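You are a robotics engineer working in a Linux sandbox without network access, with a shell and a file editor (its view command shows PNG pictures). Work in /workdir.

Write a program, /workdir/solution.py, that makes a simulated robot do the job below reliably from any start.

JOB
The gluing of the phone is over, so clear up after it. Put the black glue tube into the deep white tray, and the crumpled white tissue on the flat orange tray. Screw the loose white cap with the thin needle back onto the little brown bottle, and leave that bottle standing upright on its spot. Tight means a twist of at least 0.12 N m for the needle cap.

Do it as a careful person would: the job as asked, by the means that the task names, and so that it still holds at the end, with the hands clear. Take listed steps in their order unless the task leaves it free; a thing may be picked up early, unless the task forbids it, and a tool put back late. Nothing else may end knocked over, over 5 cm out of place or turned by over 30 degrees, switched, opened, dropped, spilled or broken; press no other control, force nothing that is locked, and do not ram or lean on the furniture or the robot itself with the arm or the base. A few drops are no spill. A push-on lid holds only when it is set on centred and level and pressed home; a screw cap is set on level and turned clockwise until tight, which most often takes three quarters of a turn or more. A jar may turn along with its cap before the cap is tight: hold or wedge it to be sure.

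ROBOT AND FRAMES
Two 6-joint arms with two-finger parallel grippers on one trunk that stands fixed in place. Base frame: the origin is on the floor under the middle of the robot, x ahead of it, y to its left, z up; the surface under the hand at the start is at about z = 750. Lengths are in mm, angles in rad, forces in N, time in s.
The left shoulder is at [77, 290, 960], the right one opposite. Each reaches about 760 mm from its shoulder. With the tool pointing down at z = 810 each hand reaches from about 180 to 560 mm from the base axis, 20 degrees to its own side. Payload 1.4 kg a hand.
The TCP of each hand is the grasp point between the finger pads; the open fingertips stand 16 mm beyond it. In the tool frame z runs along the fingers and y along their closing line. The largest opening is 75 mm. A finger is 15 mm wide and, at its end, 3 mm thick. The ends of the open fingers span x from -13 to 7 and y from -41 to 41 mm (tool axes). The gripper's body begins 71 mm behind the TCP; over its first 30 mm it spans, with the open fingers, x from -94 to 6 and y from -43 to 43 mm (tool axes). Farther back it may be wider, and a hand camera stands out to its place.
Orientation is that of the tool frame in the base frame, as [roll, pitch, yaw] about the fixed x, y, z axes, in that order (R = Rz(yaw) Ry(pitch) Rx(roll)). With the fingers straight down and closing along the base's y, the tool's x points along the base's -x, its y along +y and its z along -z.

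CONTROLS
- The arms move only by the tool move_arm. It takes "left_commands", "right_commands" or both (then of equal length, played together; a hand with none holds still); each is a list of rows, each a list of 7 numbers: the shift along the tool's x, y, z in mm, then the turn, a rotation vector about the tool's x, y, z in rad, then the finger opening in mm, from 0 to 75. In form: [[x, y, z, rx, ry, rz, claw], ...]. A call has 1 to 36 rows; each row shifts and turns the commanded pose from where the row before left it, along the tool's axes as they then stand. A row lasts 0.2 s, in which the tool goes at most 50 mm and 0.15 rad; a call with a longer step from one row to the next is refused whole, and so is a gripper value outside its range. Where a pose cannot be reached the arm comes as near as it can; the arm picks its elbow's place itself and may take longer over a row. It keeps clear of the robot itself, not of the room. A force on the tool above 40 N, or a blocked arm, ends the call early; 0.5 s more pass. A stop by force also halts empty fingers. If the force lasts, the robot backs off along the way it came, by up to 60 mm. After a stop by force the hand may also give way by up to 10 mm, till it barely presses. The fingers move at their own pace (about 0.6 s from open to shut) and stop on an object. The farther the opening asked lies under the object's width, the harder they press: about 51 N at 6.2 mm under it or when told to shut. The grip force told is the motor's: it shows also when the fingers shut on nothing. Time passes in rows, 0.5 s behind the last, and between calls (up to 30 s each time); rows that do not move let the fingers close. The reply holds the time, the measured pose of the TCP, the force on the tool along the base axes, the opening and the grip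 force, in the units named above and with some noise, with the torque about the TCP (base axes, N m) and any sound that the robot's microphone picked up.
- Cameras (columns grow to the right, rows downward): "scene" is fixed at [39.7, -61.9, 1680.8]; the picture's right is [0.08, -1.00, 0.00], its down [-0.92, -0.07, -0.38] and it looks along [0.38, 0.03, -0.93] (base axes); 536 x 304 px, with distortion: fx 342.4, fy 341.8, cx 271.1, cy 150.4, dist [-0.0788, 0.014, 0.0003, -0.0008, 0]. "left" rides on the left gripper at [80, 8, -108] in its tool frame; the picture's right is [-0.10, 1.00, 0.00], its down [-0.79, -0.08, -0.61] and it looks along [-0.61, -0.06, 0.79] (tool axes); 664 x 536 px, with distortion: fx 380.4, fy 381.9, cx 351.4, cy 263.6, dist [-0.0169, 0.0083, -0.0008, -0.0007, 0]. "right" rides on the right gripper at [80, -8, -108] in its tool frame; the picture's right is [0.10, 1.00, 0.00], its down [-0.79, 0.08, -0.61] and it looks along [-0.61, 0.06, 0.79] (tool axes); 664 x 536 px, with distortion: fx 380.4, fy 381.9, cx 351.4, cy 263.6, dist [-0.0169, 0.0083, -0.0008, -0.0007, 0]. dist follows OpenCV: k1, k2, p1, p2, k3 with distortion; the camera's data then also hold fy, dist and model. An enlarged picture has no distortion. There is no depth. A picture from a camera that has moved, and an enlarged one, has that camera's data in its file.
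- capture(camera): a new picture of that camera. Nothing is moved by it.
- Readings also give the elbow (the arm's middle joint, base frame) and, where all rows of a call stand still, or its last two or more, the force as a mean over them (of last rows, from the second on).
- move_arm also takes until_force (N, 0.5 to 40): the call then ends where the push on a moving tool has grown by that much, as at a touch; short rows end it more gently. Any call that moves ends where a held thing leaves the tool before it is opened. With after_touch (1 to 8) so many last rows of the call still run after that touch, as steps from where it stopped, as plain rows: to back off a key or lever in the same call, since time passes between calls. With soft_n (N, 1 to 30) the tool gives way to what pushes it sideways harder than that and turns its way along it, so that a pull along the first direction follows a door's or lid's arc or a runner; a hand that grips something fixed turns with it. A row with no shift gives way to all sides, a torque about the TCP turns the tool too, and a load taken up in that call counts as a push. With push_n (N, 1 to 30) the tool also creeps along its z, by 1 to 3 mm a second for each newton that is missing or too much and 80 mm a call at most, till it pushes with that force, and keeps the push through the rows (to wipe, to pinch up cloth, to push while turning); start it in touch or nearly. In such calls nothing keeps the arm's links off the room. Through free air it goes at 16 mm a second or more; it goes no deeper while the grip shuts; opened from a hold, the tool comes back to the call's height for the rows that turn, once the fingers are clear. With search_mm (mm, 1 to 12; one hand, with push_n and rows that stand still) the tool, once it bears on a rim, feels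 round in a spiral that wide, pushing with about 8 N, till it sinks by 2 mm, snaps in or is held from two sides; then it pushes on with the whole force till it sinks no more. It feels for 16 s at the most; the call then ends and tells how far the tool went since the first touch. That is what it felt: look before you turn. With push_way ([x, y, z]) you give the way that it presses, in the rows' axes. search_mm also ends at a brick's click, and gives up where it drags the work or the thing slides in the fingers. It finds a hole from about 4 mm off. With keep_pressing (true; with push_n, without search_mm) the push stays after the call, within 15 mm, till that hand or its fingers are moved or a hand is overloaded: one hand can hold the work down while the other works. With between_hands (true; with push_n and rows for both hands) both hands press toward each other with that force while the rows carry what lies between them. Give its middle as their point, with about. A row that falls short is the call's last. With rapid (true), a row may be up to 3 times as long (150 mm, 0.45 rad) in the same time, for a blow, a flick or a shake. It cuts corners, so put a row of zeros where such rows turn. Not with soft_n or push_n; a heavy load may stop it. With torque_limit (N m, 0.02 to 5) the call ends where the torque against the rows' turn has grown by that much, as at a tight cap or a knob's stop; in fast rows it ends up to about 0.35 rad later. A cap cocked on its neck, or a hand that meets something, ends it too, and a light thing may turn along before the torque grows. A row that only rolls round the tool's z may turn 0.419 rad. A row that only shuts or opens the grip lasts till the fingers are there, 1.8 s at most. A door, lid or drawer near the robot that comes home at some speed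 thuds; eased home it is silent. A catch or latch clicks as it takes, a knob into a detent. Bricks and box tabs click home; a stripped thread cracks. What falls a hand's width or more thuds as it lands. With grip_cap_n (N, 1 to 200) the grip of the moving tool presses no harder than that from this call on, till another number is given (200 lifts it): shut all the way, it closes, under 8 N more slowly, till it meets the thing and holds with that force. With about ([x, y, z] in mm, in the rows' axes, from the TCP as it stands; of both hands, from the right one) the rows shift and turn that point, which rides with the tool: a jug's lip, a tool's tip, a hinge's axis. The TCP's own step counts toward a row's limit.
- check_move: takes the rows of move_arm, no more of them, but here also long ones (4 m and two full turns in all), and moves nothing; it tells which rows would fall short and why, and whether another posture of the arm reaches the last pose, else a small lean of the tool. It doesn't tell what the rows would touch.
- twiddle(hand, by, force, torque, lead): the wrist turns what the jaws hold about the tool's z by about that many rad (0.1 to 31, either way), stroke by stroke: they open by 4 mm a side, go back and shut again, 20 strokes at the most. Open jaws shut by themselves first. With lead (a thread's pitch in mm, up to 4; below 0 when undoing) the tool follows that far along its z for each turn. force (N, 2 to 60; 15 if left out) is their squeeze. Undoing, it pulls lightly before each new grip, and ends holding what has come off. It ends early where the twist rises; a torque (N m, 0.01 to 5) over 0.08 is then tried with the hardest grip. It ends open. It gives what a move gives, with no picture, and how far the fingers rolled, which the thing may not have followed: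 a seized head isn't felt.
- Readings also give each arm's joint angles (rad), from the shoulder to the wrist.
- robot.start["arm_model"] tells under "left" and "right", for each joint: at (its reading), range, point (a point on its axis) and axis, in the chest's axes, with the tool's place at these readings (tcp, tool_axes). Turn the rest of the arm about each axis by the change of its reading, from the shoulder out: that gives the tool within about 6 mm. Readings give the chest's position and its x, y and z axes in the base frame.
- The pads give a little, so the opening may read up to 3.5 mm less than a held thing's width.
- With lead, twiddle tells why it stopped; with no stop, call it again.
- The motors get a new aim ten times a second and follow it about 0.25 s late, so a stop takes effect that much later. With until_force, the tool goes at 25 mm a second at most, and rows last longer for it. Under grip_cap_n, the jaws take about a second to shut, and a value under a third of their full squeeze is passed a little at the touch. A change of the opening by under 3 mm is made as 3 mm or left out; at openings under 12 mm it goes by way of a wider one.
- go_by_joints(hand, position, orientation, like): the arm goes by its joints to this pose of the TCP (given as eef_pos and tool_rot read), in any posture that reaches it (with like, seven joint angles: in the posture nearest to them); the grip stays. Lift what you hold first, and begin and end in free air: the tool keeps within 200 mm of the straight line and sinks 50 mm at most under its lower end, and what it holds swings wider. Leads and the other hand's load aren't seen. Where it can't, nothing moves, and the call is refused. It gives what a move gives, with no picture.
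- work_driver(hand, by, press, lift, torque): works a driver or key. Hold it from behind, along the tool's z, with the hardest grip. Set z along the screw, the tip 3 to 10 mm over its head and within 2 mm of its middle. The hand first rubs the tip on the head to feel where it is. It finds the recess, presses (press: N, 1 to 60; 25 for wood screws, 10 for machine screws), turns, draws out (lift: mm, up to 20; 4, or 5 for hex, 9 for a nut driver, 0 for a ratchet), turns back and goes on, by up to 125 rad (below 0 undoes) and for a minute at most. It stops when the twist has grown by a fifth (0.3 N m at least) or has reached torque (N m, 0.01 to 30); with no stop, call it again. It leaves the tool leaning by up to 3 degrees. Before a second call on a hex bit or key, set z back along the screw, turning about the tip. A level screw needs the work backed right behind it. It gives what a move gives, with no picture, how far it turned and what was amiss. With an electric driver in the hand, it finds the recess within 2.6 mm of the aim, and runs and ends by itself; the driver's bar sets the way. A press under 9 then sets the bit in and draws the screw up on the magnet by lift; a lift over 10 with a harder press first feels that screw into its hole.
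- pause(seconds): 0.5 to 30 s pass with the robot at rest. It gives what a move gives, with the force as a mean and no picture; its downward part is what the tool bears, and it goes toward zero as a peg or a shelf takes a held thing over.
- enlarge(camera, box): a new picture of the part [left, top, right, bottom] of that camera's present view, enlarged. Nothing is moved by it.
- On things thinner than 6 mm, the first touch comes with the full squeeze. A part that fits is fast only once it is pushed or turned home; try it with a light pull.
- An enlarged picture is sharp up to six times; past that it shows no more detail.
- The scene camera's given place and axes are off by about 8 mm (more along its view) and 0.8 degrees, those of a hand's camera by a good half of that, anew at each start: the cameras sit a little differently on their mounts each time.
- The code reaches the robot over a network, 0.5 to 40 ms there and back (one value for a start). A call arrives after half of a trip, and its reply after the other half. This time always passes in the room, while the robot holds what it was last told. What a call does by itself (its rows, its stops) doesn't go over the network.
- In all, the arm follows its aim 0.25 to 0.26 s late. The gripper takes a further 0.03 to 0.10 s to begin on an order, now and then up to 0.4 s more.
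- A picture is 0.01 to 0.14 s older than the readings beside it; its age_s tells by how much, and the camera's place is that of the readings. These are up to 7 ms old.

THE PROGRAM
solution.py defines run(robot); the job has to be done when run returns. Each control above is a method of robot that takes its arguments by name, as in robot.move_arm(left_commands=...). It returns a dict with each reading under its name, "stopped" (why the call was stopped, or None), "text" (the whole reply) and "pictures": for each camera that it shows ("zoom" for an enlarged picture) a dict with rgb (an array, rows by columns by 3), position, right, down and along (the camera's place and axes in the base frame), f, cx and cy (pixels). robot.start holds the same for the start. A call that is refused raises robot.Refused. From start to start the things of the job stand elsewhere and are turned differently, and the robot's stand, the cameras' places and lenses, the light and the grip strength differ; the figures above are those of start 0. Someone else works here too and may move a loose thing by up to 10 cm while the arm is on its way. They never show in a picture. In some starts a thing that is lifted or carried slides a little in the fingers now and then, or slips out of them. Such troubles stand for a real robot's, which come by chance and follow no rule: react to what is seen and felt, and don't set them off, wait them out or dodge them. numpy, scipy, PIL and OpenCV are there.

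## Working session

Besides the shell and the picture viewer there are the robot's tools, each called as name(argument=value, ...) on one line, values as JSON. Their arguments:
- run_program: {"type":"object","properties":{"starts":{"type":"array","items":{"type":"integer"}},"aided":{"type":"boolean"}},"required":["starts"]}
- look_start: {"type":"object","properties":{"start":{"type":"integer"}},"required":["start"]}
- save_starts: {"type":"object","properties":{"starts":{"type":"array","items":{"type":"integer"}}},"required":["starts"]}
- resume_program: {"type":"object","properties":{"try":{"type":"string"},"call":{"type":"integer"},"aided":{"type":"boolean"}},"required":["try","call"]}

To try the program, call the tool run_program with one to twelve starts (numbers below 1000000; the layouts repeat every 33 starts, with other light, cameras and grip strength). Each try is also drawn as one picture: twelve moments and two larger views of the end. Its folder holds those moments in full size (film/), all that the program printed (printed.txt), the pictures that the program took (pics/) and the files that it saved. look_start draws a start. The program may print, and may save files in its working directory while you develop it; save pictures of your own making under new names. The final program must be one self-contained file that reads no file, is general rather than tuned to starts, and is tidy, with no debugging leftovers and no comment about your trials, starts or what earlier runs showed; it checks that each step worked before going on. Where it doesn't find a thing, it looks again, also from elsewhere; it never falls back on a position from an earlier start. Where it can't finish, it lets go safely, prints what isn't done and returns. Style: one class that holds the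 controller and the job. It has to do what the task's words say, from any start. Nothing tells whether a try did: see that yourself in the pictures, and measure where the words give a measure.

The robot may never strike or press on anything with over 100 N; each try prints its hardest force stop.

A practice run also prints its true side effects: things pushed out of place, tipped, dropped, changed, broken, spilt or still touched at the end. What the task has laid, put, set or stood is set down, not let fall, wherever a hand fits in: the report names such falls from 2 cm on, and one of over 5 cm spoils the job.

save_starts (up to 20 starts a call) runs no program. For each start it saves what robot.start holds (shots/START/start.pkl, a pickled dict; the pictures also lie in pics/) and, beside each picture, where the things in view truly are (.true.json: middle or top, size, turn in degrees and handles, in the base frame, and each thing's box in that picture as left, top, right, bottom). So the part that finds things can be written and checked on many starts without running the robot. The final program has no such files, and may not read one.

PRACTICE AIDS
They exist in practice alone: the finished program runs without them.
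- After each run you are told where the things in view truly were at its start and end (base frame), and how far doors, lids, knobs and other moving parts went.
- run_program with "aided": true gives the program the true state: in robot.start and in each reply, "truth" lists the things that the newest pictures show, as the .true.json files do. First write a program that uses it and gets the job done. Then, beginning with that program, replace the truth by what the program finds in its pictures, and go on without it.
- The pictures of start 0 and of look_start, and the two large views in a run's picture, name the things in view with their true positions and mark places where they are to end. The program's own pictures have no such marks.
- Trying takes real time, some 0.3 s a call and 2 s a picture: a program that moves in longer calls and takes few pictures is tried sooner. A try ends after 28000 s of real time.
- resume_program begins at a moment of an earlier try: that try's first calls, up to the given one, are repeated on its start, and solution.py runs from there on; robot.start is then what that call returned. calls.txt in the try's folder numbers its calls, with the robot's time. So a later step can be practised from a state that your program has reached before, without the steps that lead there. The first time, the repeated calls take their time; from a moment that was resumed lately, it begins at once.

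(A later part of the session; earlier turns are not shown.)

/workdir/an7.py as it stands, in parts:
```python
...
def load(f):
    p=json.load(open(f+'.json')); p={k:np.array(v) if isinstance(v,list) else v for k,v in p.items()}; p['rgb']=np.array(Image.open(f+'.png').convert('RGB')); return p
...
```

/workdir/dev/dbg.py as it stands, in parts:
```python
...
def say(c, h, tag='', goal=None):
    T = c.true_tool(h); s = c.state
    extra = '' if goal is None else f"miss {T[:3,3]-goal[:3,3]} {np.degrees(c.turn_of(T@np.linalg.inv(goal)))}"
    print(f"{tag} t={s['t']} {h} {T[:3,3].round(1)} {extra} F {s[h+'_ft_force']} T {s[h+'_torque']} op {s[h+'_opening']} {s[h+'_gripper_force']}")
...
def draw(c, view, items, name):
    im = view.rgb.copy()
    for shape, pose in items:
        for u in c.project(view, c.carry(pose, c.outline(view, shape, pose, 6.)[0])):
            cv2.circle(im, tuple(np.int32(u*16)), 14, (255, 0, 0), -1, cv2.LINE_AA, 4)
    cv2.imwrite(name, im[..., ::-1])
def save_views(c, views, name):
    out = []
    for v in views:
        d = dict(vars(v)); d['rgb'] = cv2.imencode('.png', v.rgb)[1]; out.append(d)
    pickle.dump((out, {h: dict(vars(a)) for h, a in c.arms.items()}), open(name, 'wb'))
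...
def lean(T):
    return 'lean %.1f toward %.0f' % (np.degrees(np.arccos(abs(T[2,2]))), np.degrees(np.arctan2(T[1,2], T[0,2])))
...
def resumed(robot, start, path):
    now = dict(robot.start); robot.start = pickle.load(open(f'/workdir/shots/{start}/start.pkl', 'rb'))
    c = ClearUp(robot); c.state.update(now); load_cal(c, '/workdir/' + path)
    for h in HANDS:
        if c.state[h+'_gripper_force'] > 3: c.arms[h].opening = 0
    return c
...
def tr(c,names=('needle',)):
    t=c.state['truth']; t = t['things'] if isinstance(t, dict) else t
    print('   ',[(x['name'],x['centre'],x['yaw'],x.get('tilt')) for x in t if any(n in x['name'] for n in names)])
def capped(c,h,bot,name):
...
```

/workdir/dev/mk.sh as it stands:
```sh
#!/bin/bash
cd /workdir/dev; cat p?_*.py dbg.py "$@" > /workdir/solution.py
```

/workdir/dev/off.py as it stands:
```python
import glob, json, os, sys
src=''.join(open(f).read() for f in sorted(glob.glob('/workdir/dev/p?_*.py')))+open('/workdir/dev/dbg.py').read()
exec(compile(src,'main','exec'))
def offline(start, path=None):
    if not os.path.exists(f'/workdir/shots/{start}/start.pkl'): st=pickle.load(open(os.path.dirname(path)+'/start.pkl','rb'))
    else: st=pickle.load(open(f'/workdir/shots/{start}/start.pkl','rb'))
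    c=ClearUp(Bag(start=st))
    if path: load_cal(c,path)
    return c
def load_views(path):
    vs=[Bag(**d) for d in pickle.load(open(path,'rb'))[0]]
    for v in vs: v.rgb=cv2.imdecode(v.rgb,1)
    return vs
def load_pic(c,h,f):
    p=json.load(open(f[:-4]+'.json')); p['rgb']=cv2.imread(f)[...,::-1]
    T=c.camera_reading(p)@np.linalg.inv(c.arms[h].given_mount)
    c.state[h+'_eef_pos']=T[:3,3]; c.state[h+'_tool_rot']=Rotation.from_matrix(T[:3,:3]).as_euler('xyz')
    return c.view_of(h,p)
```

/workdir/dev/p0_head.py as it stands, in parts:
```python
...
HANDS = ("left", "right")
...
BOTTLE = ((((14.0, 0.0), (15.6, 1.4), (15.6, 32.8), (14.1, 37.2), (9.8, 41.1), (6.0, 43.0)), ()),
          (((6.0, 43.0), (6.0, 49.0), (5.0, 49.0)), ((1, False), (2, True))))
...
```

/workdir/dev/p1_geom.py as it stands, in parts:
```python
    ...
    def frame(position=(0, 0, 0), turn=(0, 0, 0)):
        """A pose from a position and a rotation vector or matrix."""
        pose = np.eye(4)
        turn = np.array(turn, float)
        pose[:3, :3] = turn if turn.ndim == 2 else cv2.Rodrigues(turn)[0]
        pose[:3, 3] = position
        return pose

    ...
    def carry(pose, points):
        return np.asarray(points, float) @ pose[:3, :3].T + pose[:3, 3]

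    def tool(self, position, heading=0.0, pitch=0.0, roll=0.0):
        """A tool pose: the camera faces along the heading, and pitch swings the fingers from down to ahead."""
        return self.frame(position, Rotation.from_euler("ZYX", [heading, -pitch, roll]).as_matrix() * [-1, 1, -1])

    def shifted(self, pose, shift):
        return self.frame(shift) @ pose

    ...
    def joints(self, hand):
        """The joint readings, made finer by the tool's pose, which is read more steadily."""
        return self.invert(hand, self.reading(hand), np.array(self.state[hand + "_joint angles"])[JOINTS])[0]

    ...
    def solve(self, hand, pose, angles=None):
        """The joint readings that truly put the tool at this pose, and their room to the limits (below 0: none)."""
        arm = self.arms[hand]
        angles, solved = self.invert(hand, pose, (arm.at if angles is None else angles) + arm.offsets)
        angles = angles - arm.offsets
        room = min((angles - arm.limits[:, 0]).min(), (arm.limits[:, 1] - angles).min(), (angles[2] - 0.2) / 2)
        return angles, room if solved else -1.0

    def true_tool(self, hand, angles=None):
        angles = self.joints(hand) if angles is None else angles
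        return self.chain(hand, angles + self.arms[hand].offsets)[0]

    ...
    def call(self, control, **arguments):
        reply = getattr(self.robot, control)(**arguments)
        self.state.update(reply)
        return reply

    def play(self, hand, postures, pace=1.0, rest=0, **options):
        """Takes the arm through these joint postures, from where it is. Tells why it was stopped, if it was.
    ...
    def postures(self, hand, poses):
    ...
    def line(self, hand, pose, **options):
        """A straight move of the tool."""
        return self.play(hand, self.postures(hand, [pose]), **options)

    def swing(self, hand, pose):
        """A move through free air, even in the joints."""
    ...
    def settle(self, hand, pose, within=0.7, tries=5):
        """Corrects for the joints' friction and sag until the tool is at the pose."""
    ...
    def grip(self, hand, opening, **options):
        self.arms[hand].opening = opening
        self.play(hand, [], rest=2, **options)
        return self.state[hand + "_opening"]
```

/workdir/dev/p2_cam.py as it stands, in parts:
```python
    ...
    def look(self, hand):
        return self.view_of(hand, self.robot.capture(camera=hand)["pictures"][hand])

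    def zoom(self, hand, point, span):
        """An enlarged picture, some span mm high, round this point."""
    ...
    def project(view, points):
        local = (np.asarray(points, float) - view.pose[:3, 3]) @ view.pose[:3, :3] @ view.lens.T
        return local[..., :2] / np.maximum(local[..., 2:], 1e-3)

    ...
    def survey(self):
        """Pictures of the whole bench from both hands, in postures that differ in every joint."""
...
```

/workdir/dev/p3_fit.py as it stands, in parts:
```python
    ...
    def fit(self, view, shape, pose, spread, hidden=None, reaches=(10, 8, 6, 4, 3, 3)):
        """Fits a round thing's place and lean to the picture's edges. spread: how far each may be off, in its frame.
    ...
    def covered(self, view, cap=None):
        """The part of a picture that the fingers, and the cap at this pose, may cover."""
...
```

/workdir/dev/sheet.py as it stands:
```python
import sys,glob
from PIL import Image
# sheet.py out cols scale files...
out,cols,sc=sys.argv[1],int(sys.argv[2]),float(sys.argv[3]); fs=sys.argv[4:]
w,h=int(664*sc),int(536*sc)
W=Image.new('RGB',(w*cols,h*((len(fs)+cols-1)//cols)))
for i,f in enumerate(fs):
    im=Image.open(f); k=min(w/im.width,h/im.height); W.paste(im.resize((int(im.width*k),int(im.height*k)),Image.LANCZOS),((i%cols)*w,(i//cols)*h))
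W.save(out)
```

```bash
cd /workdir; cat >> dev/dbg.py <<'EOF'
def unload(c,h):
    r=c.call('go_by_joints',hand=h,position=c.state[h+'_eef_pos'],orientation=c.state[h+'_tool_rot'],like=c.state[h+'_joint angles']); c.arms[h].lead=np.zeros(6); return r
EOF
cat > dev/e10.py <<'EOF'
def run(robot):
    h='right'
    c=resumed(robot,0,'runs/009_start0/survey.pkl')
    bot=c.frame([331.8,-253.5,737])
    say(c,h,'start')
    r=unload(c,h); print(r['text'][:200]); say(c,h,'unload')
    c.grip(h,32); say(c,h,'open')
    c.line(h,c.shifted(c.true_tool(h),[0,0,10]),pace=.3); say(c,h,'up')
    heads=np.radians(np.arange(-60,116,10))
    c.play(h,c.postures(h,[c.tool(bot[:3,3]+[0,0,44+19.5+10],a) for a in heads]),rest=1); say(c,h,'back')
    for gap in (8,0):
        p,bot=capped(c,h,bot,f'r{gap}')
        goal=c.tool(p[:3,3]+[0,0,19.5+gap],heads[-1])@c.frame([-1,0,0])
        c.line(h,goal,pace=.3,rest=1); c.settle(h,goal); say(c,h,'gap',goal)
    c.grip(h,0,grip_cap_n=200); say(c,h,'shut')
    p,bot=capped(c,h,bot,f'r0c'); tr(c)
    a=heads[-1]; mid=p[:3,3]+[0,0,19.5]
    print(c.play(h,[],rest=10,push_n=30)); say(c,h,'push')
    for k,lim in enumerate((.08,.1,.12,.15,.18,.22)):
        T=c.true_tool(h); mid=c.carry(T,[1,0,0]); a=np.arctan2(-T[1,0],-T[0,0])
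        poses=[c.tool(mid,a-d)@c.frame([-1,0,0]) for d in np.arange(1,9)*.05]
        print(lim,c.play(h,c.postures(h,poses),push_n=30,torque_limit=lim)); say(c,h,'turn',poses[-1])
        p,bot=capped(c,h,bot,f't{k}'); tr(c)
        c.call('pause',seconds=3); say(c,h,'pause')
EOF
dev/mk.sh e10.py
```

```text
(no output)
```

resume_program(try="014_start0", call=191, aided=true)

```text
start 0: the program ran to its end; ended at 261 s after 40 calls; force stops 0; side effects: needle bottle/cap is still touched; picture: runs/015_start0/film.png
truly, at the start (base frame, mm): black glue tube middle [321.0, 116.0, 760.0], turned -154.0 degrees; white tray top [521.0, 33.0, 753.0], turned 90.0 degrees; crumpled tissue middle [262.0, 240.0, 758.0]; silicone parts tray middle [238.0, -104.0, 755.0], turned 30.0 degrees; needle bottle middle [347.0, -251.0, 774.0], turned 59.0 degrees; cap of the black glue tube middle [270.0, 146.0, 766.0], turned -154.0 degrees; lid middle [538.0, -173.0, 860.0], turned -90.0 degrees; power supply plug middle [455.0, 225.0, 783.0], turned 90.0 degrees; alcohol pad tin middle [455.0, -255.0, 757.0], turned 90.0 degrees; needle cap middle [345.0, -63.0, 763.0], turned 93.0 degrees; lid middle [340.0, 320.0, 782.0], turned 90.0 degrees; alcohol bottle middle [538.0, -173.0, 806.0], turned -90.0 degrees; lid middle [552.0, -114.0, 831.0], turned -90.0 degrees; cleaning sponge middle [450.0, -350.0, 761.0]; solder paste jar middle [340.0, 320.0, 767.0], turned 90.0 degrees; big plastic cup middle [550.0, -239.0, 785.0], turned 90.0 degrees
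truly, at the end (base frame, mm): black glue tube middle [321.0, 116.0, 760.0], turned -154.0 degrees; white tray top [521.0, 33.0, 753.0], turned 90.0 degrees; crumpled tissue middle [262.0, 240.0, 758.0]; silicone parts tray middle [238.0, -50.0, 755.0], turned 29.0 degrees; needle bottle middle [375.0, -261.0, 774.0], turned -109.0 degrees; needle cap middle [359.0, -248.0, 797.0], turned -8.0 degrees; alcohol pad tin middle [455.0, -255.0, 757.0], turned 90.0 degrees; cleaning sponge middle [450.0, -350.0, 761.0]; big plastic cup middle [550.0, -239.0, 785.0], turned 90.0 degrees; small plastic cup middle [548.0, -300.0, 770.0], turned 90.0 degrees; alcohol bottle middle [538.0, -173.0, 806.0], turned -90.0 degrees; lid middle [538.0, -173.0, 860.0], turned -90.0 degrees; spare battery middle [535.0, -370.0, 752.0], turned 94.0 degrees; lid middle [340.0, 320.0, 782.0], turned 90.0 degrees; lid middle [340.0, 380.0, 782.0], turned 90.0 degrees; solder paste jar middle [340.0, 320.0, 767.0], turned 90.0 degrees
1 cap in tool [-0.    0.55 19.31] [ 0.04 -0.03 -1.  ] 0.76 bottle [ 350.71 -263.16  732.15] lean 1.5 toward -57 0.76 rel [-0.04  0.08 42.95] lean 0.5 toward 176 strap -120.0
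    [('needle bottle', [366.0, -262.0, 774.0], -21.0, 1), ('needle cap', [353.0, -278.0, 797.0], 85.0, 2)]
pause t=233.4 right [ 351.9 -264.3  794.3]  F [-2.2, 0.4, 29.7] T [-0.08, 0.28, 0.08] op 17.2 51.3
0.12 None
turn t=236.7 right [ 354.6 -266.8  793.9] miss [ 2.43 -2.27 -0.46] [-0.59  0.53  0.44] F [-1.7, 1.0, 31.4] T [-0.32, 0.17, 0.08] op 17.2 51.0
t2 cap in tool [ 0.11  0.54 19.25] [ 0.02 -0.02 -1.  ] 0.75 bottle [ 353.29 -266.    731.83] lean 1.3 toward -42 0.94 rel [-0.03  0.02 42.79] lean 0.5 toward -145 strap -150.0
    [('needle bottle', [369.0, -265.0, 774.0], -42.0, 1), ('needle cap', [351.0, -275.0, 797.0], 62.0, 2)]
pause t=240.5 right [ 354.6 -266.7  793.8]  F [-1.5, -0.2, 31.0] T [-0.29, 0.2, 0.05] op 17.2 50.7
0.15 None
turn t=243.8 right [ 357.1 -265.8  793.4] miss [ 2.28  1.22 -0.37] [1.18 1.   0.39] F [-1.8, -1.3, 30.7] T [-0.39, 0.05, 0.16] op 17.2 51.6
t3 cap in tool [ 0.48  0.39 18.81] [-0.01 -0.01 -1.  ] 0.79 bottle [ 355.13 -264.25  731.5 ] lean 1.9 toward -40 1.0 rel [-0.04 -0.04 43.13] lean 0.3 toward -64 strap -180.0
    [('needle bottle', [371.0, -266.0, 774.0], -62.0, 1), ('needle cap', [350.0, -268.0, 797.0], 39.0, 1)]
pause t=247.6 right [ 356.9 -265.1  793.3]  F [-1.6, -0.9, 30.5] T [-0.4, 0.06, 0.11] op 17.2 51.7
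0.18 None
turn t=250.9 right [ 357.4 -264.   793.9] miss [0.49 1.47 0.57] [1.65 0.35 0.1 ] F [1.7, -3.7, 32.0] T [-0.34, 0.19, 0.19] op 17.2 50.9
t4 cap in tool [ 0.33  0.36 19.  ] [-0.02  0.   -1.  ] 0.71 bottle [ 355.88 -262.44  732.03] lean 1.6 toward -36 0.98 rel [ 0.15  0.04 42.89] lean 0.7 toward -72 strap 165.0
    [('needle bottle', [372.0, -264.0, 774.0], -85.0, 1), ('needle cap', [353.0, -259.0, 797.0], 16.0, 2)]
pause t=254.7 right [ 357.4 -263.3  793.2]  F [0.8, -3.0, 31.2] T [-0.45, 0.19, 0.08] op 17.2 51.5
0.22 None
turn t=257.4 right [ 359.1 -262.2  793.6] miss [1.83 1.44 0.42] [ 1.81 -0.45 -0.  ] F [1.3, -3.8, 32.2] T [-0.46, 0.28, 0.07] op 17.2 50.6
t5 cap in tool [ 0.26  0.27 19.  ] [-0.02  0.01 -1.  ] 0.74 bottle [ 358.12 -260.44  731.8 ] lean 1.4 toward -43 0.99 rel [ 0.21 -0.1  42.88] lean 0.8 toward -85 strap 135.0
    [('needle bottle', [375.0, -262.0, 774.0], -108.0, 1), ('needle cap', [359.0, -249.0, 797.0], -8.0, 2)]
pause t=261.1 right [ 359.2 -260.9  793.3]  F [0.6, -3.1, 31.4] T [-0.46, 0.27, 0.06] op 17.2 50.8
```

```bash
cd /workdir; cat runs/015_start0/printed.txt; tail -3 runs/015_start0/calls.txt
```

```text
start t=193.4 right [ 331.5 -254.4  797.7]  F [-1.3, -1.7, 23.2] T [-0.18, 0.38, 0.13] op 17.2 50.9
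t: 194.2
left_eef_pos: [253.5, 330.5, 971.6]
left_tool_rot: [-3.141, 0.169, 3.138]
left_ft_force: [0.5, 0.0, -0.3]
left_torque: [0.05, 0.01, 0.02]
left_opening: 74.9
left_gripper_force: 0.0
left_joint
unload t=194.2 right [ 331.3 -253.1  800.1]  F [0.6, -0.4, 1.8] T [-0.02, 0.02, 0.04] op 17.2 51.4
open t=195.3 right [ 331.3 -253.3  800. ]  F [-0.4, 0.0, 1.6] T [0.05, 0.05, 0.02] op 32.3 0.1
up t=196.2 right [ 330.5 -253.8  806.7]  F [0.0, -0.8, -2.8] T [0.03, 0.01, -0.03] op 32.3 0.0
back t=204.7 right [ 332.  -255.9  807.6]  F [3.5, 0.8, -1.3] T [0.03, 0.03, -0.04] op 32.3 0.1
r8 cap in tool [-1.73 -1.3  25.01] [ 0.02 -0.02 -1.  ] 0.86 bottle [ 331.88 -253.94  739.2 ] lean 1.1 toward -1 0.97 rel [ 0.06 -0.17 43.4 ] lean 0.3 toward 120 strap -90.0
gap t=210.4 right [ 331.6 -253.9  810.7] miss [-0.8  -0.69  0.64] [ 0.15  0.22 -0.07] F [-0.6, 1.5, -1.8] T [-0.03, -0.03, -0.05] op 32.3 0.1
r0 cap in tool [ 2.16 -0.93 28.26] [-0.   -0.02 -1.  ] 0.84 bottle [ 332.08 -255.25  739.04] lean 1.2 toward -5 0.99 rel [ 0.08 -0.19 43.43] lean 0.4 toward 124 strap -90.0
gap t=216.4 right [ 332.4 -254.2  801.6] miss [-0.32  0.38 -0.34] [-0.03  0.04 -0.07] F [-0.6, -0.3, -0.7] T [-0.01, 0.06, 0.06] op 32.3 0.1
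shut t=217.6 right [ 332.5 -254.1  801.7]  F [-0.1, -0.2, 0.4] T [0.02, 0.04, 0.01] op 17.2 51.1
r0c cap in tool [ 0.35  0.42 19.3 ] [ 0.   -0.01 -1.  ] 0.79 bottle [ 331.7  -254.5   739.35] lean 0.8 toward -4 0.98 rel [ 0.01 -0.03 43.07] lean 0.3 toward 135 strap -90.0
    [('needle bottle', [344.0, -252.0, 775.0], 23.0, 0), ('needle cap', [346.0, -273.0, 798.0], 129.0, 0)]
None
push t=220.3 right [ 337.4 -254.6  796.6]  F [-7.9, 2.9, 28.8] T [0.17, 0.48, 0.01] op 17.2 50.9
0.08 None
turn t=222.5 right [ 345.5 -259.5  795.3] miss [ 7.73 -4.91 -1.33] [-2.44 -1.15  0.54] F [-4.8, 2.5, 29.7] T [0.15, 0.34, 0.12] op 17.2 50.5
t0 cap in tool [ 0.12  0.51 19.54] [-0.02 -0.02 -1.  ] 0.63 bottle [ 344.91 -260.9   735.2 ] lean 2.9 toward 101 0.59 rel [ 0.87 -1.49 40.51] lean 1.0 toward 66 strap -105.0
    [('needle bottle', [359.0, -257.0, 774.0], 1.0, 1), ('needle cap', [354.0, -277.0, 797.0], 107.0, 2)]
pause t=226.3 right [ 346.8 -260.4  795.2]  F [-5.2, 1.3, 28.3] T [0.1, 0.43, 0.07] op 17.2 51.3
0.1 None
turn t=229.6 right [ 351.8 -263.8  794.4] miss [ 4.59 -3.23 -0.8 ] [-1.53 -0.01  0.82] F [-2.2, 1.1, 30.1] T [-0.06, 0.28, 0.15] op 17.2 51.3
t1 cap in tool [-0.    0.55 19.31] [ 0.04 -0.03 -1.  ] 0.76 bottle [ 350.71 -263.16  732.15] lean 1.5 toward -57 0.76 rel [-0.04  0.08 42.95] lean 0.5 toward 176 strap -120.0
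    [('needle bottle', [366.0, -262.0, 774.0], -21.0, 1), ('needle cap', [353.0, -278.0, 797.0], 85.0, 2)]
pause t=233.4 right [ 351.9 -264.3  794.3]  F [-2.2, 0.4, 29.7] T [-0.08, 0.28, 0.08] op 17.2 51.3
0.12 None
turn t=236.7 right [ 354.6 -266.8  793.9] miss [ 2.43 -2.27 -0.46] [-0.59  0.53  0.44] F [-1.7, 1.0, 31.4] T [-0.32, 0.17, 0.08] op 17.2 51.0
t2 cap in tool [ 0.11  0.54 19.25] [ 0.02 -0.02 -1.  ] 0.75 bottle [ 353.29 -266.    731.83] lean 1.3 toward -42 0.94 rel [-0.03  0.02 42.79] lean 0.5 toward -145 strap -150.0
    [('needle bottle', [369.0, -265.0, 774.0], -42.0, 1), ('needle cap', [351.0, -275.0, 797.0], 62.0, 2)]
pause t=240.5 right [ 354.6 -266.7  793.8]  F [-1.5, -0.2, 31.0] T [-0.29, 0.2, 0.05] op 17.2 50.7
0.15 None
turn t=243.8 right [ 357.1 -265.8  793.4] miss [ 2.28  1.22 -0.37] [1.18 1.   0.39] F [-1.8, -1.3, 30.7] T [-0.39, 0.05, 0.16] op 17.2 51.6
t3 cap in tool [ 0.48  0.39 18.81] [-0.01 -0.01 -1.  ] 0.79 bottle [ 355.13 -264.25  731.5 ] lean 1.9 toward -40 1.0 rel [-0.04 -0.04 43.13] lean 0.3 toward -64 strap -180.0
    [('needle bottle', [371.0, -266.0, 774.0], -62.0, 1), ('needle cap', [350.0, -268.0, 797.0], 39.0, 1)]
pause t=247.6 right [ 356.9 -265.1  793.3]  F [-1.6, -0.9, 30.5] T [-0.4, 0.06, 0.11] op 17.2 51.7
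0.18 None
turn t=250.9 right [ 357.4 -264.   793.9] miss [0.49 1.47 0.57] [1.65 0.35 0.1 ] F [1.7, -3.7, 32.0] T [-0.34, 0.19, 0.19] op 17.2 50.9
t4 cap in tool [ 0.33  0.36 19.  ] [-0.02  0.   -1.  ] 0.71 bottle [ 355.88 -262.44  732.03] lean 1.6 toward -36 0.98 rel [ 0.15  0.04 42.89] lean 0.7 toward -72 strap 165.0
    [('needle bottle', [372.0, -264.0, 774.0], -85.0, 1), ('needle cap', [353.0, -259.0, 797.0], 16.0, 2)]
pause t=254.7 right [ 357.4 -263.3  793.2]  F [0.8, -3.0, 31.2] T [-0.45, 0.19, 0.08] op 17.2 51.5
0.22 None
turn t=257.4 right [ 359.1 -262.2  793.6] miss [1.83 1.44 0.42] [ 1.81 -0.45 -0.  ] F [1.3, -3.8, 32.2] T [-0.46, 0.28, 0.07] op 17.2 50.6
t5 cap in tool [ 0.26  0.27 19.  ] [-0.02  0.01 -1.  ] 0.74 bottle [ 358.12 -260.44  731.8 ] lean 1.4 toward -43 0.99 rel [ 0.21 -0.1  42.88] lean 0.8 toward -85 strap 135.0
    [('needle bottle', [375.0, -262.0, 774.0], -108.0, 1), ('needle cap', [359.0, -249.0, 797.0], -8.0, 2)]
pause t=261.1 right [ 359.2 -260.9  793.3]  F [0.6, -3.1, 31.4] T [-0.46, 0.27, 0.06] op 17.2 50.8
229 257.4 s move_arm
230 257.4 s enlarge
231 261.1 s pause
```

```bash
cd /workdir; cat > /tmp/t2.py <<'EOF'
exec(open('/workdir/dev/off.py').read())
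c=offline(0)
for h in HANDS:
    a=c.arms[h]; print(h,a.limits.T, a.at); print(a.points); print(a.axes); print(a.home)
# horizontal poses for the left
for pos in ([380,-60,880],[400,-100,880],[350,-50,880],[420,0,880],[350,-200,880],[440,-295,880],[270,0,880],[270,-295,880]):
    hd=np.arctan2(pos[1]-290,pos[0]-77)
    out=[]
    for dh in (-40,-20,0,20):
        ang,room=c.solve('left',c.tool(pos,hd+np.radians(dh),np.radians(88)),np.array([hd,0.3,1.8,-0.4,1.57,0]))
        out.append((dh,round(room,2)))
    print(pos,out,ang)
EOF
python /tmp/t2.py
```

```text
left [[-2.58 -1.54  0.03 -1.54  0.03 -2.06]
 [ 3.02  2.06  3.05  1.54  3.11  2.06]] [0.53 0.26 1.55 1.32 1.58 0.54]
[[  60.2  300.1  919. ]
 [  77.4  289.9  959.9]
 [ 136.5  254.9 1214.8]
 [ 353.5  126.3 1213.1]
 [ 387.9  106.  1139.4]
 [ 354.2  126.2 1103.8]]
[[ 0.    0.   -1.  ]
 [ 0.51  0.86  0.  ]
 [ 0.51  0.86  0.  ]
 [ 0.51  0.86  0.  ]
 [ 0.86 -0.51  0.01]
 [-0.01 -0.    1.  ]]
[[ -1.    -0.     0.01 311.3 ]
 [ -0.     1.     0.   126.5 ]
 [ -0.01   0.    -1.   972.5 ]
 [  0.     0.     0.     1.  ]]
right [[-2.58 -1.54  0.03 -1.54  0.03 -2.06]
 [ 3.02  2.06  3.05  1.54  3.11  2.06]] [0.28 0.22 1.61 1.31 1.56 0.27]
[[  60.2 -299.9  919. ]
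 [  79.4 -294.4  959.9]
 [ 135.1 -278.7 1217.5]
 [ 377.8 -210.2 1212.7]
 [ 416.1 -199.4 1138.8]
 [ 378.1 -209.9 1103.4]]
[[ 0.    0.    1.  ]
 [-0.27  0.96  0.  ]
 [-0.27  0.96  0.  ]
 [-0.27  0.96  0.  ]
 [-0.96 -0.27 -0.  ]
 [ 0.    0.01 -1.  ]]
[[  -1.     -0.      0.    334.3 ]
 [  -0.      1.      0.01 -208.8 ]
 [  -0.      0.01   -1.    972.3 ]
 [   0.      0.      0.      1.  ]]
[380, -60, 880] [(-40, np.float64(0.24)), (-20, np.float64(0.09)), (0, np.float64(0.04)), (20, np.float64(0.09))] [ 1.01  0.64  2.42 -1.45  2.07  0.02]
[400, -100, 880] [(-40, np.float64(0.35)), (-20, np.float64(0.21)), (0, np.float64(0.16)), (20, np.float64(0.21))] [ 1.01  0.71  2.23 -1.33  2.05  0.02]
[350, -50, 880] [(-40, np.float64(0.17)), (-20, np.float64(0.02)), (0, np.float64(-0.04)), (20, np.float64(0.01))] [ 1.06  0.6   2.54 -1.53  2.08  0.02]
[420, 0, 880] [(-40, np.float64(0.2)), (-20, np.float64(0.05)), (0, np.float64(0.0)), (20, np.float64(0.05))] [ 0.87  0.62  2.48 -1.49  2.09  0.02]
[350, -200, 880] [(-40, np.float64(0.5)), (-20, np.float64(0.36)), (0, np.float64(0.31)), (20, np.float64(0.36))] [ 1.17  0.81  1.98 -1.18  2.03  0.02]
[440, -295, 880] [(-40, np.float64(0.29)), (-20, np.float64(0.48)), (0, np.float64(0.54)), (20, np.float64(0.49))] [ 1.1   1.17  1.18 -0.74  2.01  0.02]
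[270, 0, 880] [(-40, np.float64(-0.05)), (-20, np.float64(-1.74)), (0, np.float64(-1.67)), (20, np.float64(-1.72))] [ 1.21 -3.26  3.87  1.    2.14  0.02]
[270, -295, 880] [(-40, np.float64(-3.82)), (-20, np.float64(-2.41)), (0, np.float64(-2.36)), (20, -1.0)] [ 1.34  1.8  -0.1   3.05  4.27  3.16]
```

```bash
cd /workdir; cat > dev/e11.py <<'EOF'
def run(robot):
    c=resumed(robot,0,'runs/009_start0/survey.pkl')
    c.swing('right',c.tool([380,-330,880],0,0))
    c.swing('left',c.tool([400,40,960],np.radians(-90),np.radians(62)))
    c.swing('left',c.tool([400,-20,1000],np.radians(-90),np.radians(62)))
    out=[]
    c.grip('right',20)
    for a in (0,45,90,-45,-90):
        c.swing('right',c.tool([380,-330,880],np.radians(a),0)); c.play('right',[],rest=1)
        v=c.look('left'); v.other=c.true_tool('right'); out.append(v)
    save_views(c,out,'side.pkl')
EOF
dev/mk.sh e11.py
```

```text
(no output)
```

resume_program(try="009_start0", call=58, aided=true)

```text
start 0: the program ran to its end; ended at 97 s after 19 calls; force stops 0; side effects: none; picture: runs/016_start0/film.png
truly, at the start (base frame, mm): black glue tube middle [321.0, 116.0, 760.0], turned -154.0 degrees; white tray top [521.0, 33.0, 753.0], turned 90.0 degrees; crumpled tissue middle [262.0, 240.0, 758.0]; silicone parts tray middle [238.0, -104.0, 755.0], turned 30.0 degrees; needle bottle middle [347.0, -251.0, 774.0], turned 59.0 degrees; cap of the black glue tube middle [270.0, 146.0, 766.0], turned -154.0 degrees; lid middle [538.0, -173.0, 860.0], turned -90.0 degrees; power supply plug middle [455.0, 225.0, 783.0], turned 90.0 degrees; alcohol pad tin middle [455.0, -255.0, 757.0], turned 90.0 degrees; needle cap middle [345.0, -63.0, 763.0], turned 93.0 degrees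; lid middle [340.0, 320.0, 782.0], turned 90.0 degrees; alcohol bottle middle [538.0, -173.0, 806.0], turned -90.0 degrees; lid middle [552.0, -114.0, 831.0], turned -90.0 degrees; cleaning sponge middle [450.0, -350.0, 761.0]; solder paste jar middle [340.0, 320.0, 767.0], turned 90.0 degrees; big plastic cup middle [550.0, -239.0, 785.0], turned 90.0 degrees
truly, at the end (base frame, mm): black glue tube middle [321.0, 116.0, 760.0], turned -154.0 degrees; crumpled tissue middle [262.0, 240.0, 758.0]; silicone parts tray middle [238.0, -104.0, 755.0], turned 30.0 degrees; needle bottle middle [347.0, -251.0, 774.0], turned 59.0 degrees; cleaning sponge middle [450.0, -350.0, 761.0]; alcohol pad tin middle [455.0, -255.0, 757.0], turned 90.0 degrees; small plastic cup middle [548.0, -300.0, 770.0], turned 90.0 degrees; spare battery middle [535.0, -370.0, 752.0], turned 94.0 degrees; big plastic cup middle [550.0, -239.0, 785.0], turned 90.0 degrees; lid middle [538.0, -173.0, 860.0], turned -90.0 degrees; toothbrush middle [445.0, -490.0, 758.0], turned 94.0 degrees; alcohol bottle middle [538.0, -173.0, 806.0], turned -90.0 degrees; lid middle [552.0, -114.0, 831.0], turned -90.0 degrees; spare battery middle [530.0, -495.0, 752.0], turned 85.0 degrees; needle cap middle [345.0, -63.0, 763.0], turned 93.0 degrees; desolder wick reel middle [608.0, -200.0, 766.0], turned 100.0 degrees
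```

```bash
cd /workdir; cat > /tmp/t3.py <<'EOF'
exec(open('/workdir/dev/off.py').read())
c=offline(0)
vs=load_views('runs/016_start0/side.pkl')
ims=[]
for i in (0,2,4,1):
    v=vs[i]; im=cv2.resize(v.rgb[:330,130:570],None,fx=1.6,fy=1.6,interpolation=cv2.INTER_CUBIC); im=np.ascontiguousarray((255*(im/255.)**.6).astype(np.uint8))
    def P(p): return tuple(np.int32((c.project(v,c.carry(v.other,p))-[130,0])*1.6))
    for z in (16,-71,-101,-131):
        if i in (0,1):
            for x in range(-100,101,20): cv2.circle(im,P([x,0,z]),2,(255,0,0) if x else (0,255,0),-1)
        else:
            for y in range(-60,61,20): cv2.circle(im,P([0,y,z]),2,(255,0,0) if y else (0,255,0),-1)
    ims.append(im)
cv2.imwrite('/tmp/s.png',np.vstack([np.hstack(ims[:2]),np.hstack(ims[2:])])[...,::-1])
EOF
python /tmp/t3.py
```

```text
(no output)
```

View /tmp/s.png

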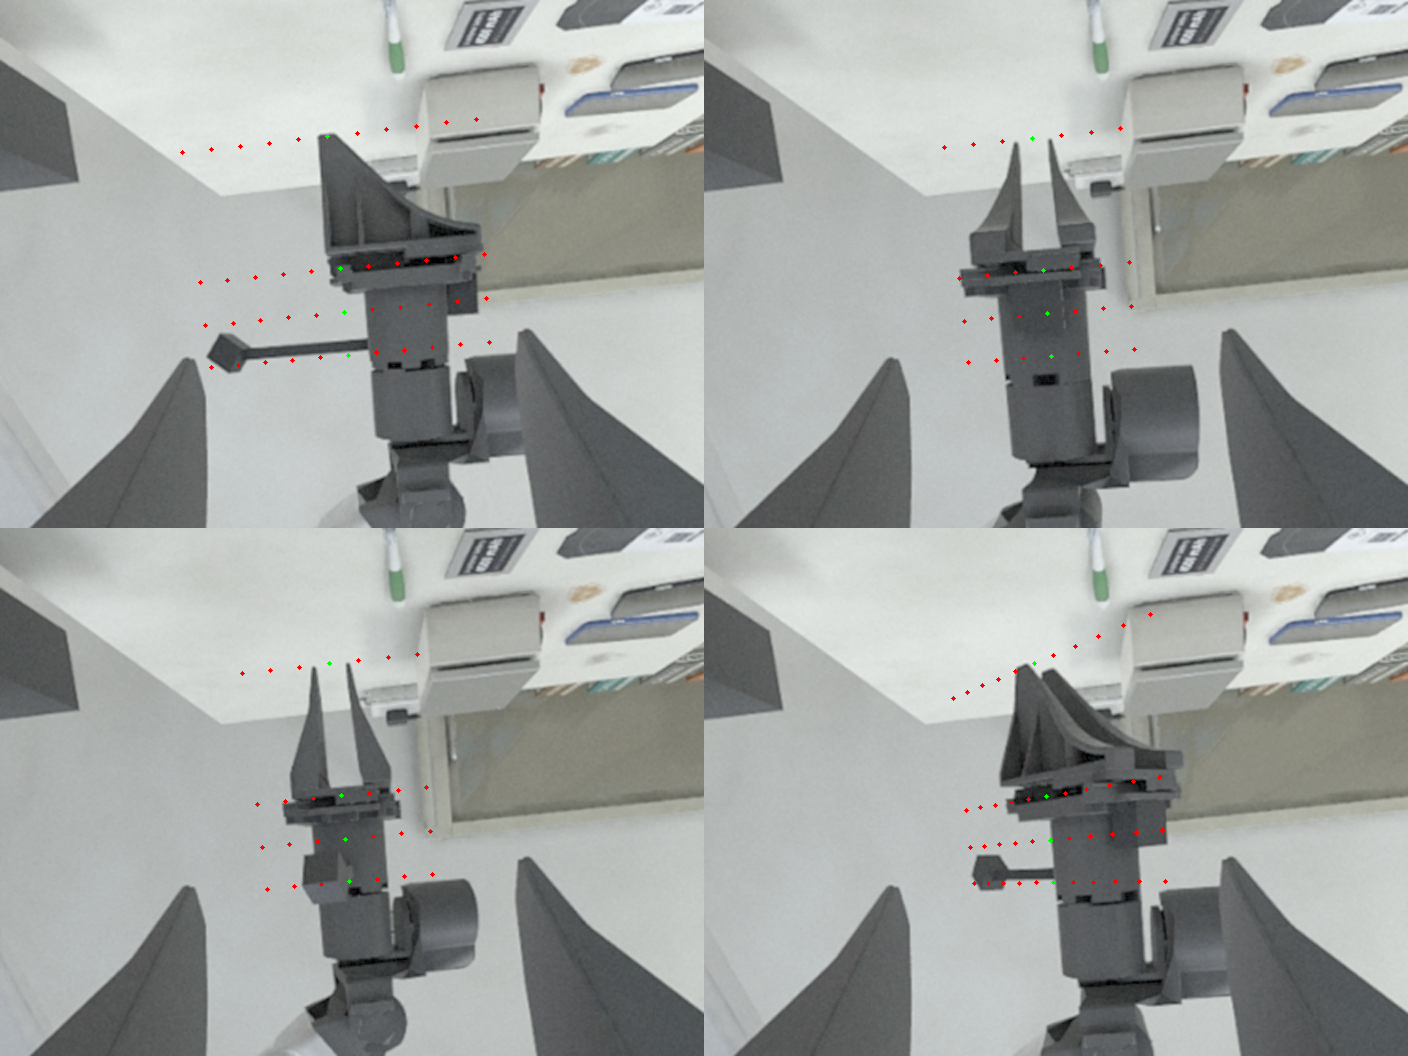

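```bash
cd /workdir; cat > /tmp/t4.py <<'EOF'
import json,glob,numpy as np
for s in range(33):
    th={}
    for f in glob.glob(f'shots/{s}/pics/*.true.json')+glob.glob(f'shots/{s}/*.true.json'):
        for t in json.load(open(f))['things']:
            th[(t['name'],tuple(t.get('centre',t.get('top'))))]=t
    b=[t for t in th.values() if t['name']=='needle bottle']
    if not b: print(s,'none'); continue
    b=np.array(b[0]['centre'][:2]); out=[]
    for t in th.values():
        if t['name'].startswith('needle'): continue
        p=np.array(t.get('centre',t.get('top'))[:2]); a=np.radians(t.get('yaw',0) or 0); sz=np.array(t['size'][:2])
        l=np.array([[np.cos(a),np.sin(a)],[-np.sin(a),np.cos(a)]])@(b-p)
        d=np.linalg.norm(np.maximum(np.abs(l)-sz/2,0))
        if d<85: out.append((round(d),t['name'],t.get('foot_top_z')))
    print(s,b,sorted(out))
EOF
python /tmp/t4.py
cat > dev/e12.py <<'EOF'
def run(robot):
    h='right'; g='left'
    c=resumed(robot,0,'runs/009_start0/survey.pkl')
    bot=c.frame([358,-260,735])
    unload(c,h); c.grip(h,32)
    c.line(h,c.shifted(c.true_tool(h),[0,0,10]),pace=.3)
    heads=np.radians(np.arange(-15,116,10))
    c.play(h,c.postures(h,[c.tool(bot[:3,3]+[0,0,44+19.5+10],a) for a in heads]),rest=1); say(c,h,'back')
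    for gap in (8,0):
        p,bot=capped(c,h,bot,f'r{gap}')
        goal=c.tool(p[:3,3]+[0,0,16+gap],heads[-1])@c.frame([-1,0,0])
        c.line(h,goal,pace=.3,rest=1); c.settle(h,goal); say(c,h,'gap',goal)
    c.grip(h,0,grip_cap_n=200); say(c,h,'shut')
    p,bot=capped(c,h,bot,f'r0c'); tr(c)
    inh=np.linalg.inv(c.true_tool(h))@bot
    c.line(h,c.shifted(c.true_tool(h),[0,0,60]),pace=.3)
    c.swing(h,c.tool([340,-190,875+59],np.radians(30)))
    bot=c.true_tool(h)@inh; p,bot=capped(c,h,bot,f'air'); tr(c)
    hd=np.radians(-62)
    grip=c.tool(c.carry(bot,[0,0,15]),hd,np.pi/2)@c.frame([0,0,-4])
    c.arms[g].opening=60
    c.swing(g,c.tool([270,60,950],np.radians(-55),np.radians(45)))
    c.swing(g,grip@c.frame([0,0,-70])@c.frame([0,0,0],[0,0.2,0])); say(c,g,'pre')
    for back in (50,20):
        goal=grip@c.frame([0,0,-back]); print(c.solve(g,goal,c.joints(g)))
        print(c.line(g,goal,pace=.5,rest=1)); c.settle(g,goal,1.5); say(c,g,'pre',goal)
        v=c.zoom(g,c.carry(bot,[0,0,30]),110); cv2.imwrite(f'l{back}.png',v.rgb[...,::-1])
        b,share=c.fit(v,BOTTLE,bot,[4,4,4,.03,.03],c.covered(v),reaches=(25,20,15,10,8,6,4,3)); print(b[:3,3],bot[:3,3],lean(b),share); draw(c,v,[(BOTTLE,b)],f'lf{back}.png')
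    print(c.line(g,grip,pace=.3,rest=1)); c.settle(g,grip,1); say(c,g,'at',grip)
    v=c.look(g); cv2.imwrite(f'l0.png',v.rgb[...,::-1])
    v=c.look(h); cv2.imwrite(f'r0.png',v.rgb[...,::-1])
EOF
dev/mk.sh e12.py
```

```text
Traceback (most recent call last):
  File "/tmp/t4.py", line 12, in <module>
    p=np.array(t.get('centre',t.get('top'))[:2]); a=np.radians(t.get('yaw',0) or 0); sz=np.array(t['size'][:2])
                                                                                                 ~^^^^^^^^
KeyError: 'size'
```

resume_program(try="015_start0", call=231, aided=true)

```text
start 0: the program ran to its end; ended at 304 s after 37 calls; force stops 0; side effects: needle bottle was pushed out of place; needle bottle/cap is still touched; picture: runs/017_start0/film.png
truly, at the start (base frame, mm): black glue tube middle [321.0, 116.0, 760.0], turned -154.0 degrees; white tray top [521.0, 33.0, 753.0], turned 90.0 degrees; crumpled tissue middle [262.0, 240.0, 758.0]; silicone parts tray middle [238.0, -104.0, 755.0], turned 30.0 degrees; needle bottle middle [347.0, -251.0, 774.0], turned 59.0 degrees; cap of the black glue tube middle [270.0, 146.0, 766.0], turned -154.0 degrees; lid middle [538.0, -173.0, 860.0], turned -90.0 degrees; power supply plug middle [455.0, 225.0, 783.0], turned 90.0 degrees; alcohol pad tin middle [455.0, -255.0, 757.0], turned 90.0 degrees; needle cap middle [345.0, -63.0, 763.0], turned 93.0 degrees; lid middle [340.0, 320.0, 782.0], turned 90.0 degrees; alcohol bottle middle [538.0, -173.0, 806.0], turned -90.0 degrees; lid middle [552.0, -114.0, 831.0], turned -90.0 degrees; cleaning sponge middle [450.0, -350.0, 761.0]; solder paste jar middle [340.0, 320.0, 767.0], turned 90.0 degrees; big plastic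 cup middle [550.0, -239.0, 785.0], turned 90.0 degrees
truly, at the end (base frame, mm): black glue tube middle [321.0, 116.0, 760.0], turned -154.0 degrees; white tray top [521.0, 33.0, 753.0], turned 90.0 degrees; crumpled tissue middle [262.0, 240.0, 758.0]; silicone parts tray middle [238.0, -50.0, 755.0], turned 29.0 degrees; needle bottle middle [352.0, -199.0, 911.0], turned 168.0 degrees; needle cap middle [362.0, -181.0, 934.0], turned -92.0 degrees; alcohol pad tin middle [455.0, -255.0, 757.0], turned 90.0 degrees; alcohol bottle middle [538.0, -173.0, 806.0], turned -90.0 degrees; lid middle [552.0, -114.0, 831.0], turned -90.0 degrees; cleaning sponge middle [450.0, -350.0, 761.0]; big plastic cup middle [550.0, -239.0, 785.0], turned 90.0 degrees; flux bottle middle [552.0, -114.0, 791.0], turned -90.0 degrees; small plastic cup middle [548.0, -300.0, 770.0], turned 90.0 degrees; desolder wick reel middle [608.0, -200.0, 766.0], turned 100.0 degrees; spare battery middle [535.0, -370.0, 752.0], turned 94.0 degrees; white tray middle [521.0, 33.0, 766.0], turned 90.0 degrees
back t=270.7 right [ 355.4 -260.1  805.2]  F [3.7, 2.2, -1.2] T [0.06, 0.04, -0.07] op 32.3 0.0
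r8 cap in tool [ 2.3  -6.53 23.27] [ 0.01 -0.01 -1.  ] 0.82 bottle [ 361.3  -259.25  738.44] lean 1.2 toward -11 0.89 rel [ 0.04 -0.12 43.48] lean 0.5 toward 127 strap 135.0
gap t=273.8 right [ 361.8 -258.7  805.8] miss [-0.01 -0.1  -0.06] [-0.16  0.2   0.04] F [4.4, 0.6, -0.8] T [0.02, -0.02, -0.01] op 32.3 0.0
r0 cap in tool [-0.14 -0.1  23.95] [ 0.01 -0.01 -1.  ] 0.81 bottle [ 360.74 -258.46  738.53] lean 1.2 toward -1 1.0 rel [ 0.09 -0.17 43.37] lean 0.3 toward 132 strap 135.0
gap t=278.8 right [ 361.7 -257.8  797.9] miss [ 0.36 -0.1   0.  ] [ 0.18 -0.02  0.03] F [3.7, 1.3, -0.9] T [-0.02, -0.02, -0.01] op 32.3 0.1
shut t=279.9 right [ 361.4 -257.6  797.7]  F [1.8, 0.4, -0.1] T [-0.01, -0.04, -0.01] op 17.2 50.8
r0c cap in tool [ 1.64  0.45 16.08] [ 0.   -0.02 -1.  ] 0.83 bottle [ 360.81 -259.21  738.68] lean 1.1 toward -0 1.0 rel [-0.01 -0.07 42.95] lean 0.3 toward 135 strap 0.0
    [('needle bottle', [373.0, -257.0, 775.0], -106.0, 0), ('needle cap', [357.0, -244.0, 798.0], -6.0, 0)]
air cap in tool [ 1.55  0.44 16.15] [ 0.01 -0.02 -1.  ] 0.87 bottle [ 337.78 -187.96  872.8 ] lean 1.1 toward -84 1.0 rel [ 0.05  0.04 42.94] lean 0.2 toward 42 strap 0.0
    [('needle bottle', [344.0, -188.0, 910.0], 169.0, 1), ('needle cap', [355.0, -171.0, 934.0], -91.0, 1)]
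pre t=291.5 left [ 300.9 -122.1  886.1]  F [0.5, 0.6, 2.8] T [0.09, 0.01, -0.04] op 60.1 0.0
(array([ 1.04,  0.64,  2.35, -1.46,  1.53, -0.01]), np.float64(0.07904562677820048))
None
pre t=293.9 left [ 312.3 -141.4  887.8] miss [-0.15 -0.82 -0.02] [-0.19 -0.17  0.06] F [0.3, -1.5, -1.2] T [0.04, -0.02, 0.03] op 60.1 0.1
[ 337.93 -182.56  876.55] [ 337.78 -187.96  872.8 ] lean 1.0 toward -131 0.4308300395256917
(array([ 1.05,  0.69,  2.21, -1.37,  1.54, -0.01]), np.float64(0.1643135203598085))
None
pre t=297.9 left [ 327.1 -168.1  887.5] miss [ 0.53 -1.09 -0.32] [0.01 0.04 0.07] F [-0.3, 1.1, -2.3] T [-0.02, -0.02, -0.02] op 60.1 0.1
[ 338.34 -183.1   872.52] [ 337.78 -187.96  872.8 ] lean 1.3 toward -106 0.3464566929133858
None
at t=303.7 left [ 337.  -183.8  886.8] miss [ 1.04  0.92 -1.02] [0.3  0.14 0.12] F [-2.9, 3.1, -3.5] T [-0.2, -0.04, 0.12] op 60.1 0.2
```

```bash
cd /workdir; cat runs/017_start0/printed.txt; tail -3 runs/017_start0/calls.txt
```

```text
back t=270.7 right [ 355.4 -260.1  805.2]  F [3.7, 2.2, -1.2] T [0.06, 0.04, -0.07] op 32.3 0.0
r8 cap in tool [ 2.3  -6.53 23.27] [ 0.01 -0.01 -1.  ] 0.82 bottle [ 361.3  -259.25  738.44] lean 1.2 toward -11 0.89 rel [ 0.04 -0.12 43.48] lean 0.5 toward 127 strap 135.0
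gap t=273.8 right [ 361.8 -258.7  805.8] miss [-0.01 -0.1  -0.06] [-0.16  0.2   0.04] F [4.4, 0.6, -0.8] T [0.02, -0.02, -0.01] op 32.3 0.0
r0 cap in tool [-0.14 -0.1  23.95] [ 0.01 -0.01 -1.  ] 0.81 bottle [ 360.74 -258.46  738.53] lean 1.2 toward -1 1.0 rel [ 0.09 -0.17 43.37] lean 0.3 toward 132 strap 135.0
gap t=278.8 right [ 361.7 -257.8  797.9] miss [ 0.36 -0.1   0.  ] [ 0.18 -0.02  0.03] F [3.7, 1.3, -0.9] T [-0.02, -0.02, -0.01] op 32.3 0.1
shut t=279.9 right [ 361.4 -257.6  797.7]  F [1.8, 0.4, -0.1] T [-0.01, -0.04, -0.01] op 17.2 50.8
r0c cap in tool [ 1.64  0.45 16.08] [ 0.   -0.02 -1.  ] 0.83 bottle [ 360.81 -259.21  738.68] lean 1.1 toward -0 1.0 rel [-0.01 -0.07 42.95] lean 0.3 toward 135 strap 0.0
    [('needle bottle', [373.0, -257.0, 775.0], -106.0, 0), ('needle cap', [357.0, -244.0, 798.0], -6.0, 0)]
air cap in tool [ 1.55  0.44 16.15] [ 0.01 -0.02 -1.  ] 0.87 bottle [ 337.78 -187.96  872.8 ] lean 1.1 toward -84 1.0 rel [ 0.05  0.04 42.94] lean 0.2 toward 42 strap 0.0
    [('needle bottle', [344.0, -188.0, 910.0], 169.0, 1), ('needle cap', [355.0, -171.0, 934.0], -91.0, 1)]
pre t=291.5 left [ 300.9 -122.1  886.1]  F [0.5, 0.6, 2.8] T [0.09, 0.01, -0.04] op 60.1 0.0
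(array([ 1.04,  0.64,  2.35, -1.46,  1.53, -0.01]), np.float64(0.07904562677820048))
None
pre t=293.9 left [ 312.3 -141.4  887.8] miss [-0.15 -0.82 -0.02] [-0.19 -0.17  0.06] F [0.3, -1.5, -1.2] T [0.04, -0.02, 0.03] op 60.1 0.1
[ 337.93 -182.56  876.55] [ 337.78 -187.96  872.8 ] lean 1.0 toward -131 0.4308300395256917
(array([ 1.05,  0.69,  2.21, -1.37,  1.54, -0.01]), np.float64(0.1643135203598085))
None
pre t=297.9 left [ 327.1 -168.1  887.5] miss [ 0.53 -1.09 -0.32] [0.01 0.04 0.07] F [-0.3, 1.1, -2.3] T [-0.02, -0.02, -0.02] op 60.1 0.1
[ 338.34 -183.1   872.52] [ 337.78 -187.96  872.8 ] lean 1.3 toward -106 0.3464566929133858
None
at t=303.7 left [ 337.  -183.8  886.8] miss [ 1.04  0.92 -1.02] [0.3  0.14 0.12] F [-2.9, 3.1, -3.5] T [-0.2, -0.04, 0.12] op 60.1 0.2
266 303.7 s move_arm
267 303.7 s capture
268 303.8 s capture
```

```bash
cd /workdir; python dev/sheet.py /tmp/s.png 2 1 runs/017_start0/lf50.png runs/017_start0/lf20.png runs/017_start0/l0.png runs/017_start0/r0.png; sed -i "s/sz=np.array(t\['size'\]\[:2\])/sz=np.array(t.get('size',[0,0])[:2])/" /tmp/t4.py; python /tmp/t4.py
```

```text
0 [ 347. -251.] [(78, 'alcohol pad tin', [750.0, 765.0])]
1 [ 343. -160.] []
2 [ 398. -204.] [(76, 'alcohol pad tin', [750.0, 765.0])]
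3 [ 337. -150.] [(80, 'alcohol pad tin', [750.0, 765.0])]
4 [ 341. -183.] [(43, 'silicone parts tray', [750.0, 761.0])]
5 [ 405. -115.] [(64, 'alcohol pad tin', [750.0, 765.0])]
6 [ 359. -195.] [(72, 'alcohol pad tin', [750.0, 765.0])]
7 [ 403. -183.] [(47, 'alcohol pad tin', [750.0, 765.0])]
8 [ 413. -270.] [(62, 'alcohol pad tin', [750.0, 765.0])]
9 [ 392. -113.] [(70, 'alcohol pad tin', [750.0, 765.0])]
10 [ 378. -182.] [(64, 'alcohol pad tin', [750.0, 765.0])]
11 [ 318. -214.] []
12 [ 270. -188.] [(80, 'silicone parts tray', [750.0, 761.0])]
13 [ 372. -120.] [(77, 'alcohol pad tin', [750.0, 765.0])]
14 [409.   1.] [(50, 'white tray', [750.0, 782.0]), (56, 'white tray', None)]
15 [ 294. -232.] []
16 [ 285. -171.] [(60, 'silicone parts tray', [750.0, 761.0])]
17 [ 364. -144.] [(74, 'silicone parts tray', [750.0, 761.0])]
18 [ 407. -189.] [(40, 'alcohol pad tin', [750.0, 765.0])]
19 [ 440. -193.] [(47, 'alcohol pad tin', [750.0, 765.0])]
20 [391. -56.] []
21 [ 409. -128.] []
22 [452. -67.] []
23 [424. -33.] []
24 [ 378. -221.] [(47, 'alcohol pad tin', [750.0, 765.0])]
25 [ 397. -187.] [(47, 'alcohol pad tin', [750.0, 765.0])]
26 [ 336. -137.] [(69, 'silicone parts tray', [750.0, 761.0])]
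27 [ 284. -195.] []
28 [ 377. -233.] [(48, 'alcohol pad tin', [750.0, 765.0])]
29 [ 344. -130.] [(52, 'silicone parts tray', [750.0, 761.0])]
30 [ 331. -231.] []
31 [ 351. -295.] [(74, 'alcohol pad tin', [750.0, 765.0])]
32 [ 387. -182.] [(57, 'alcohol pad tin', [750.0, 765.0]), (71, 'silicone parts tray', [750.0, 761.0])]
```

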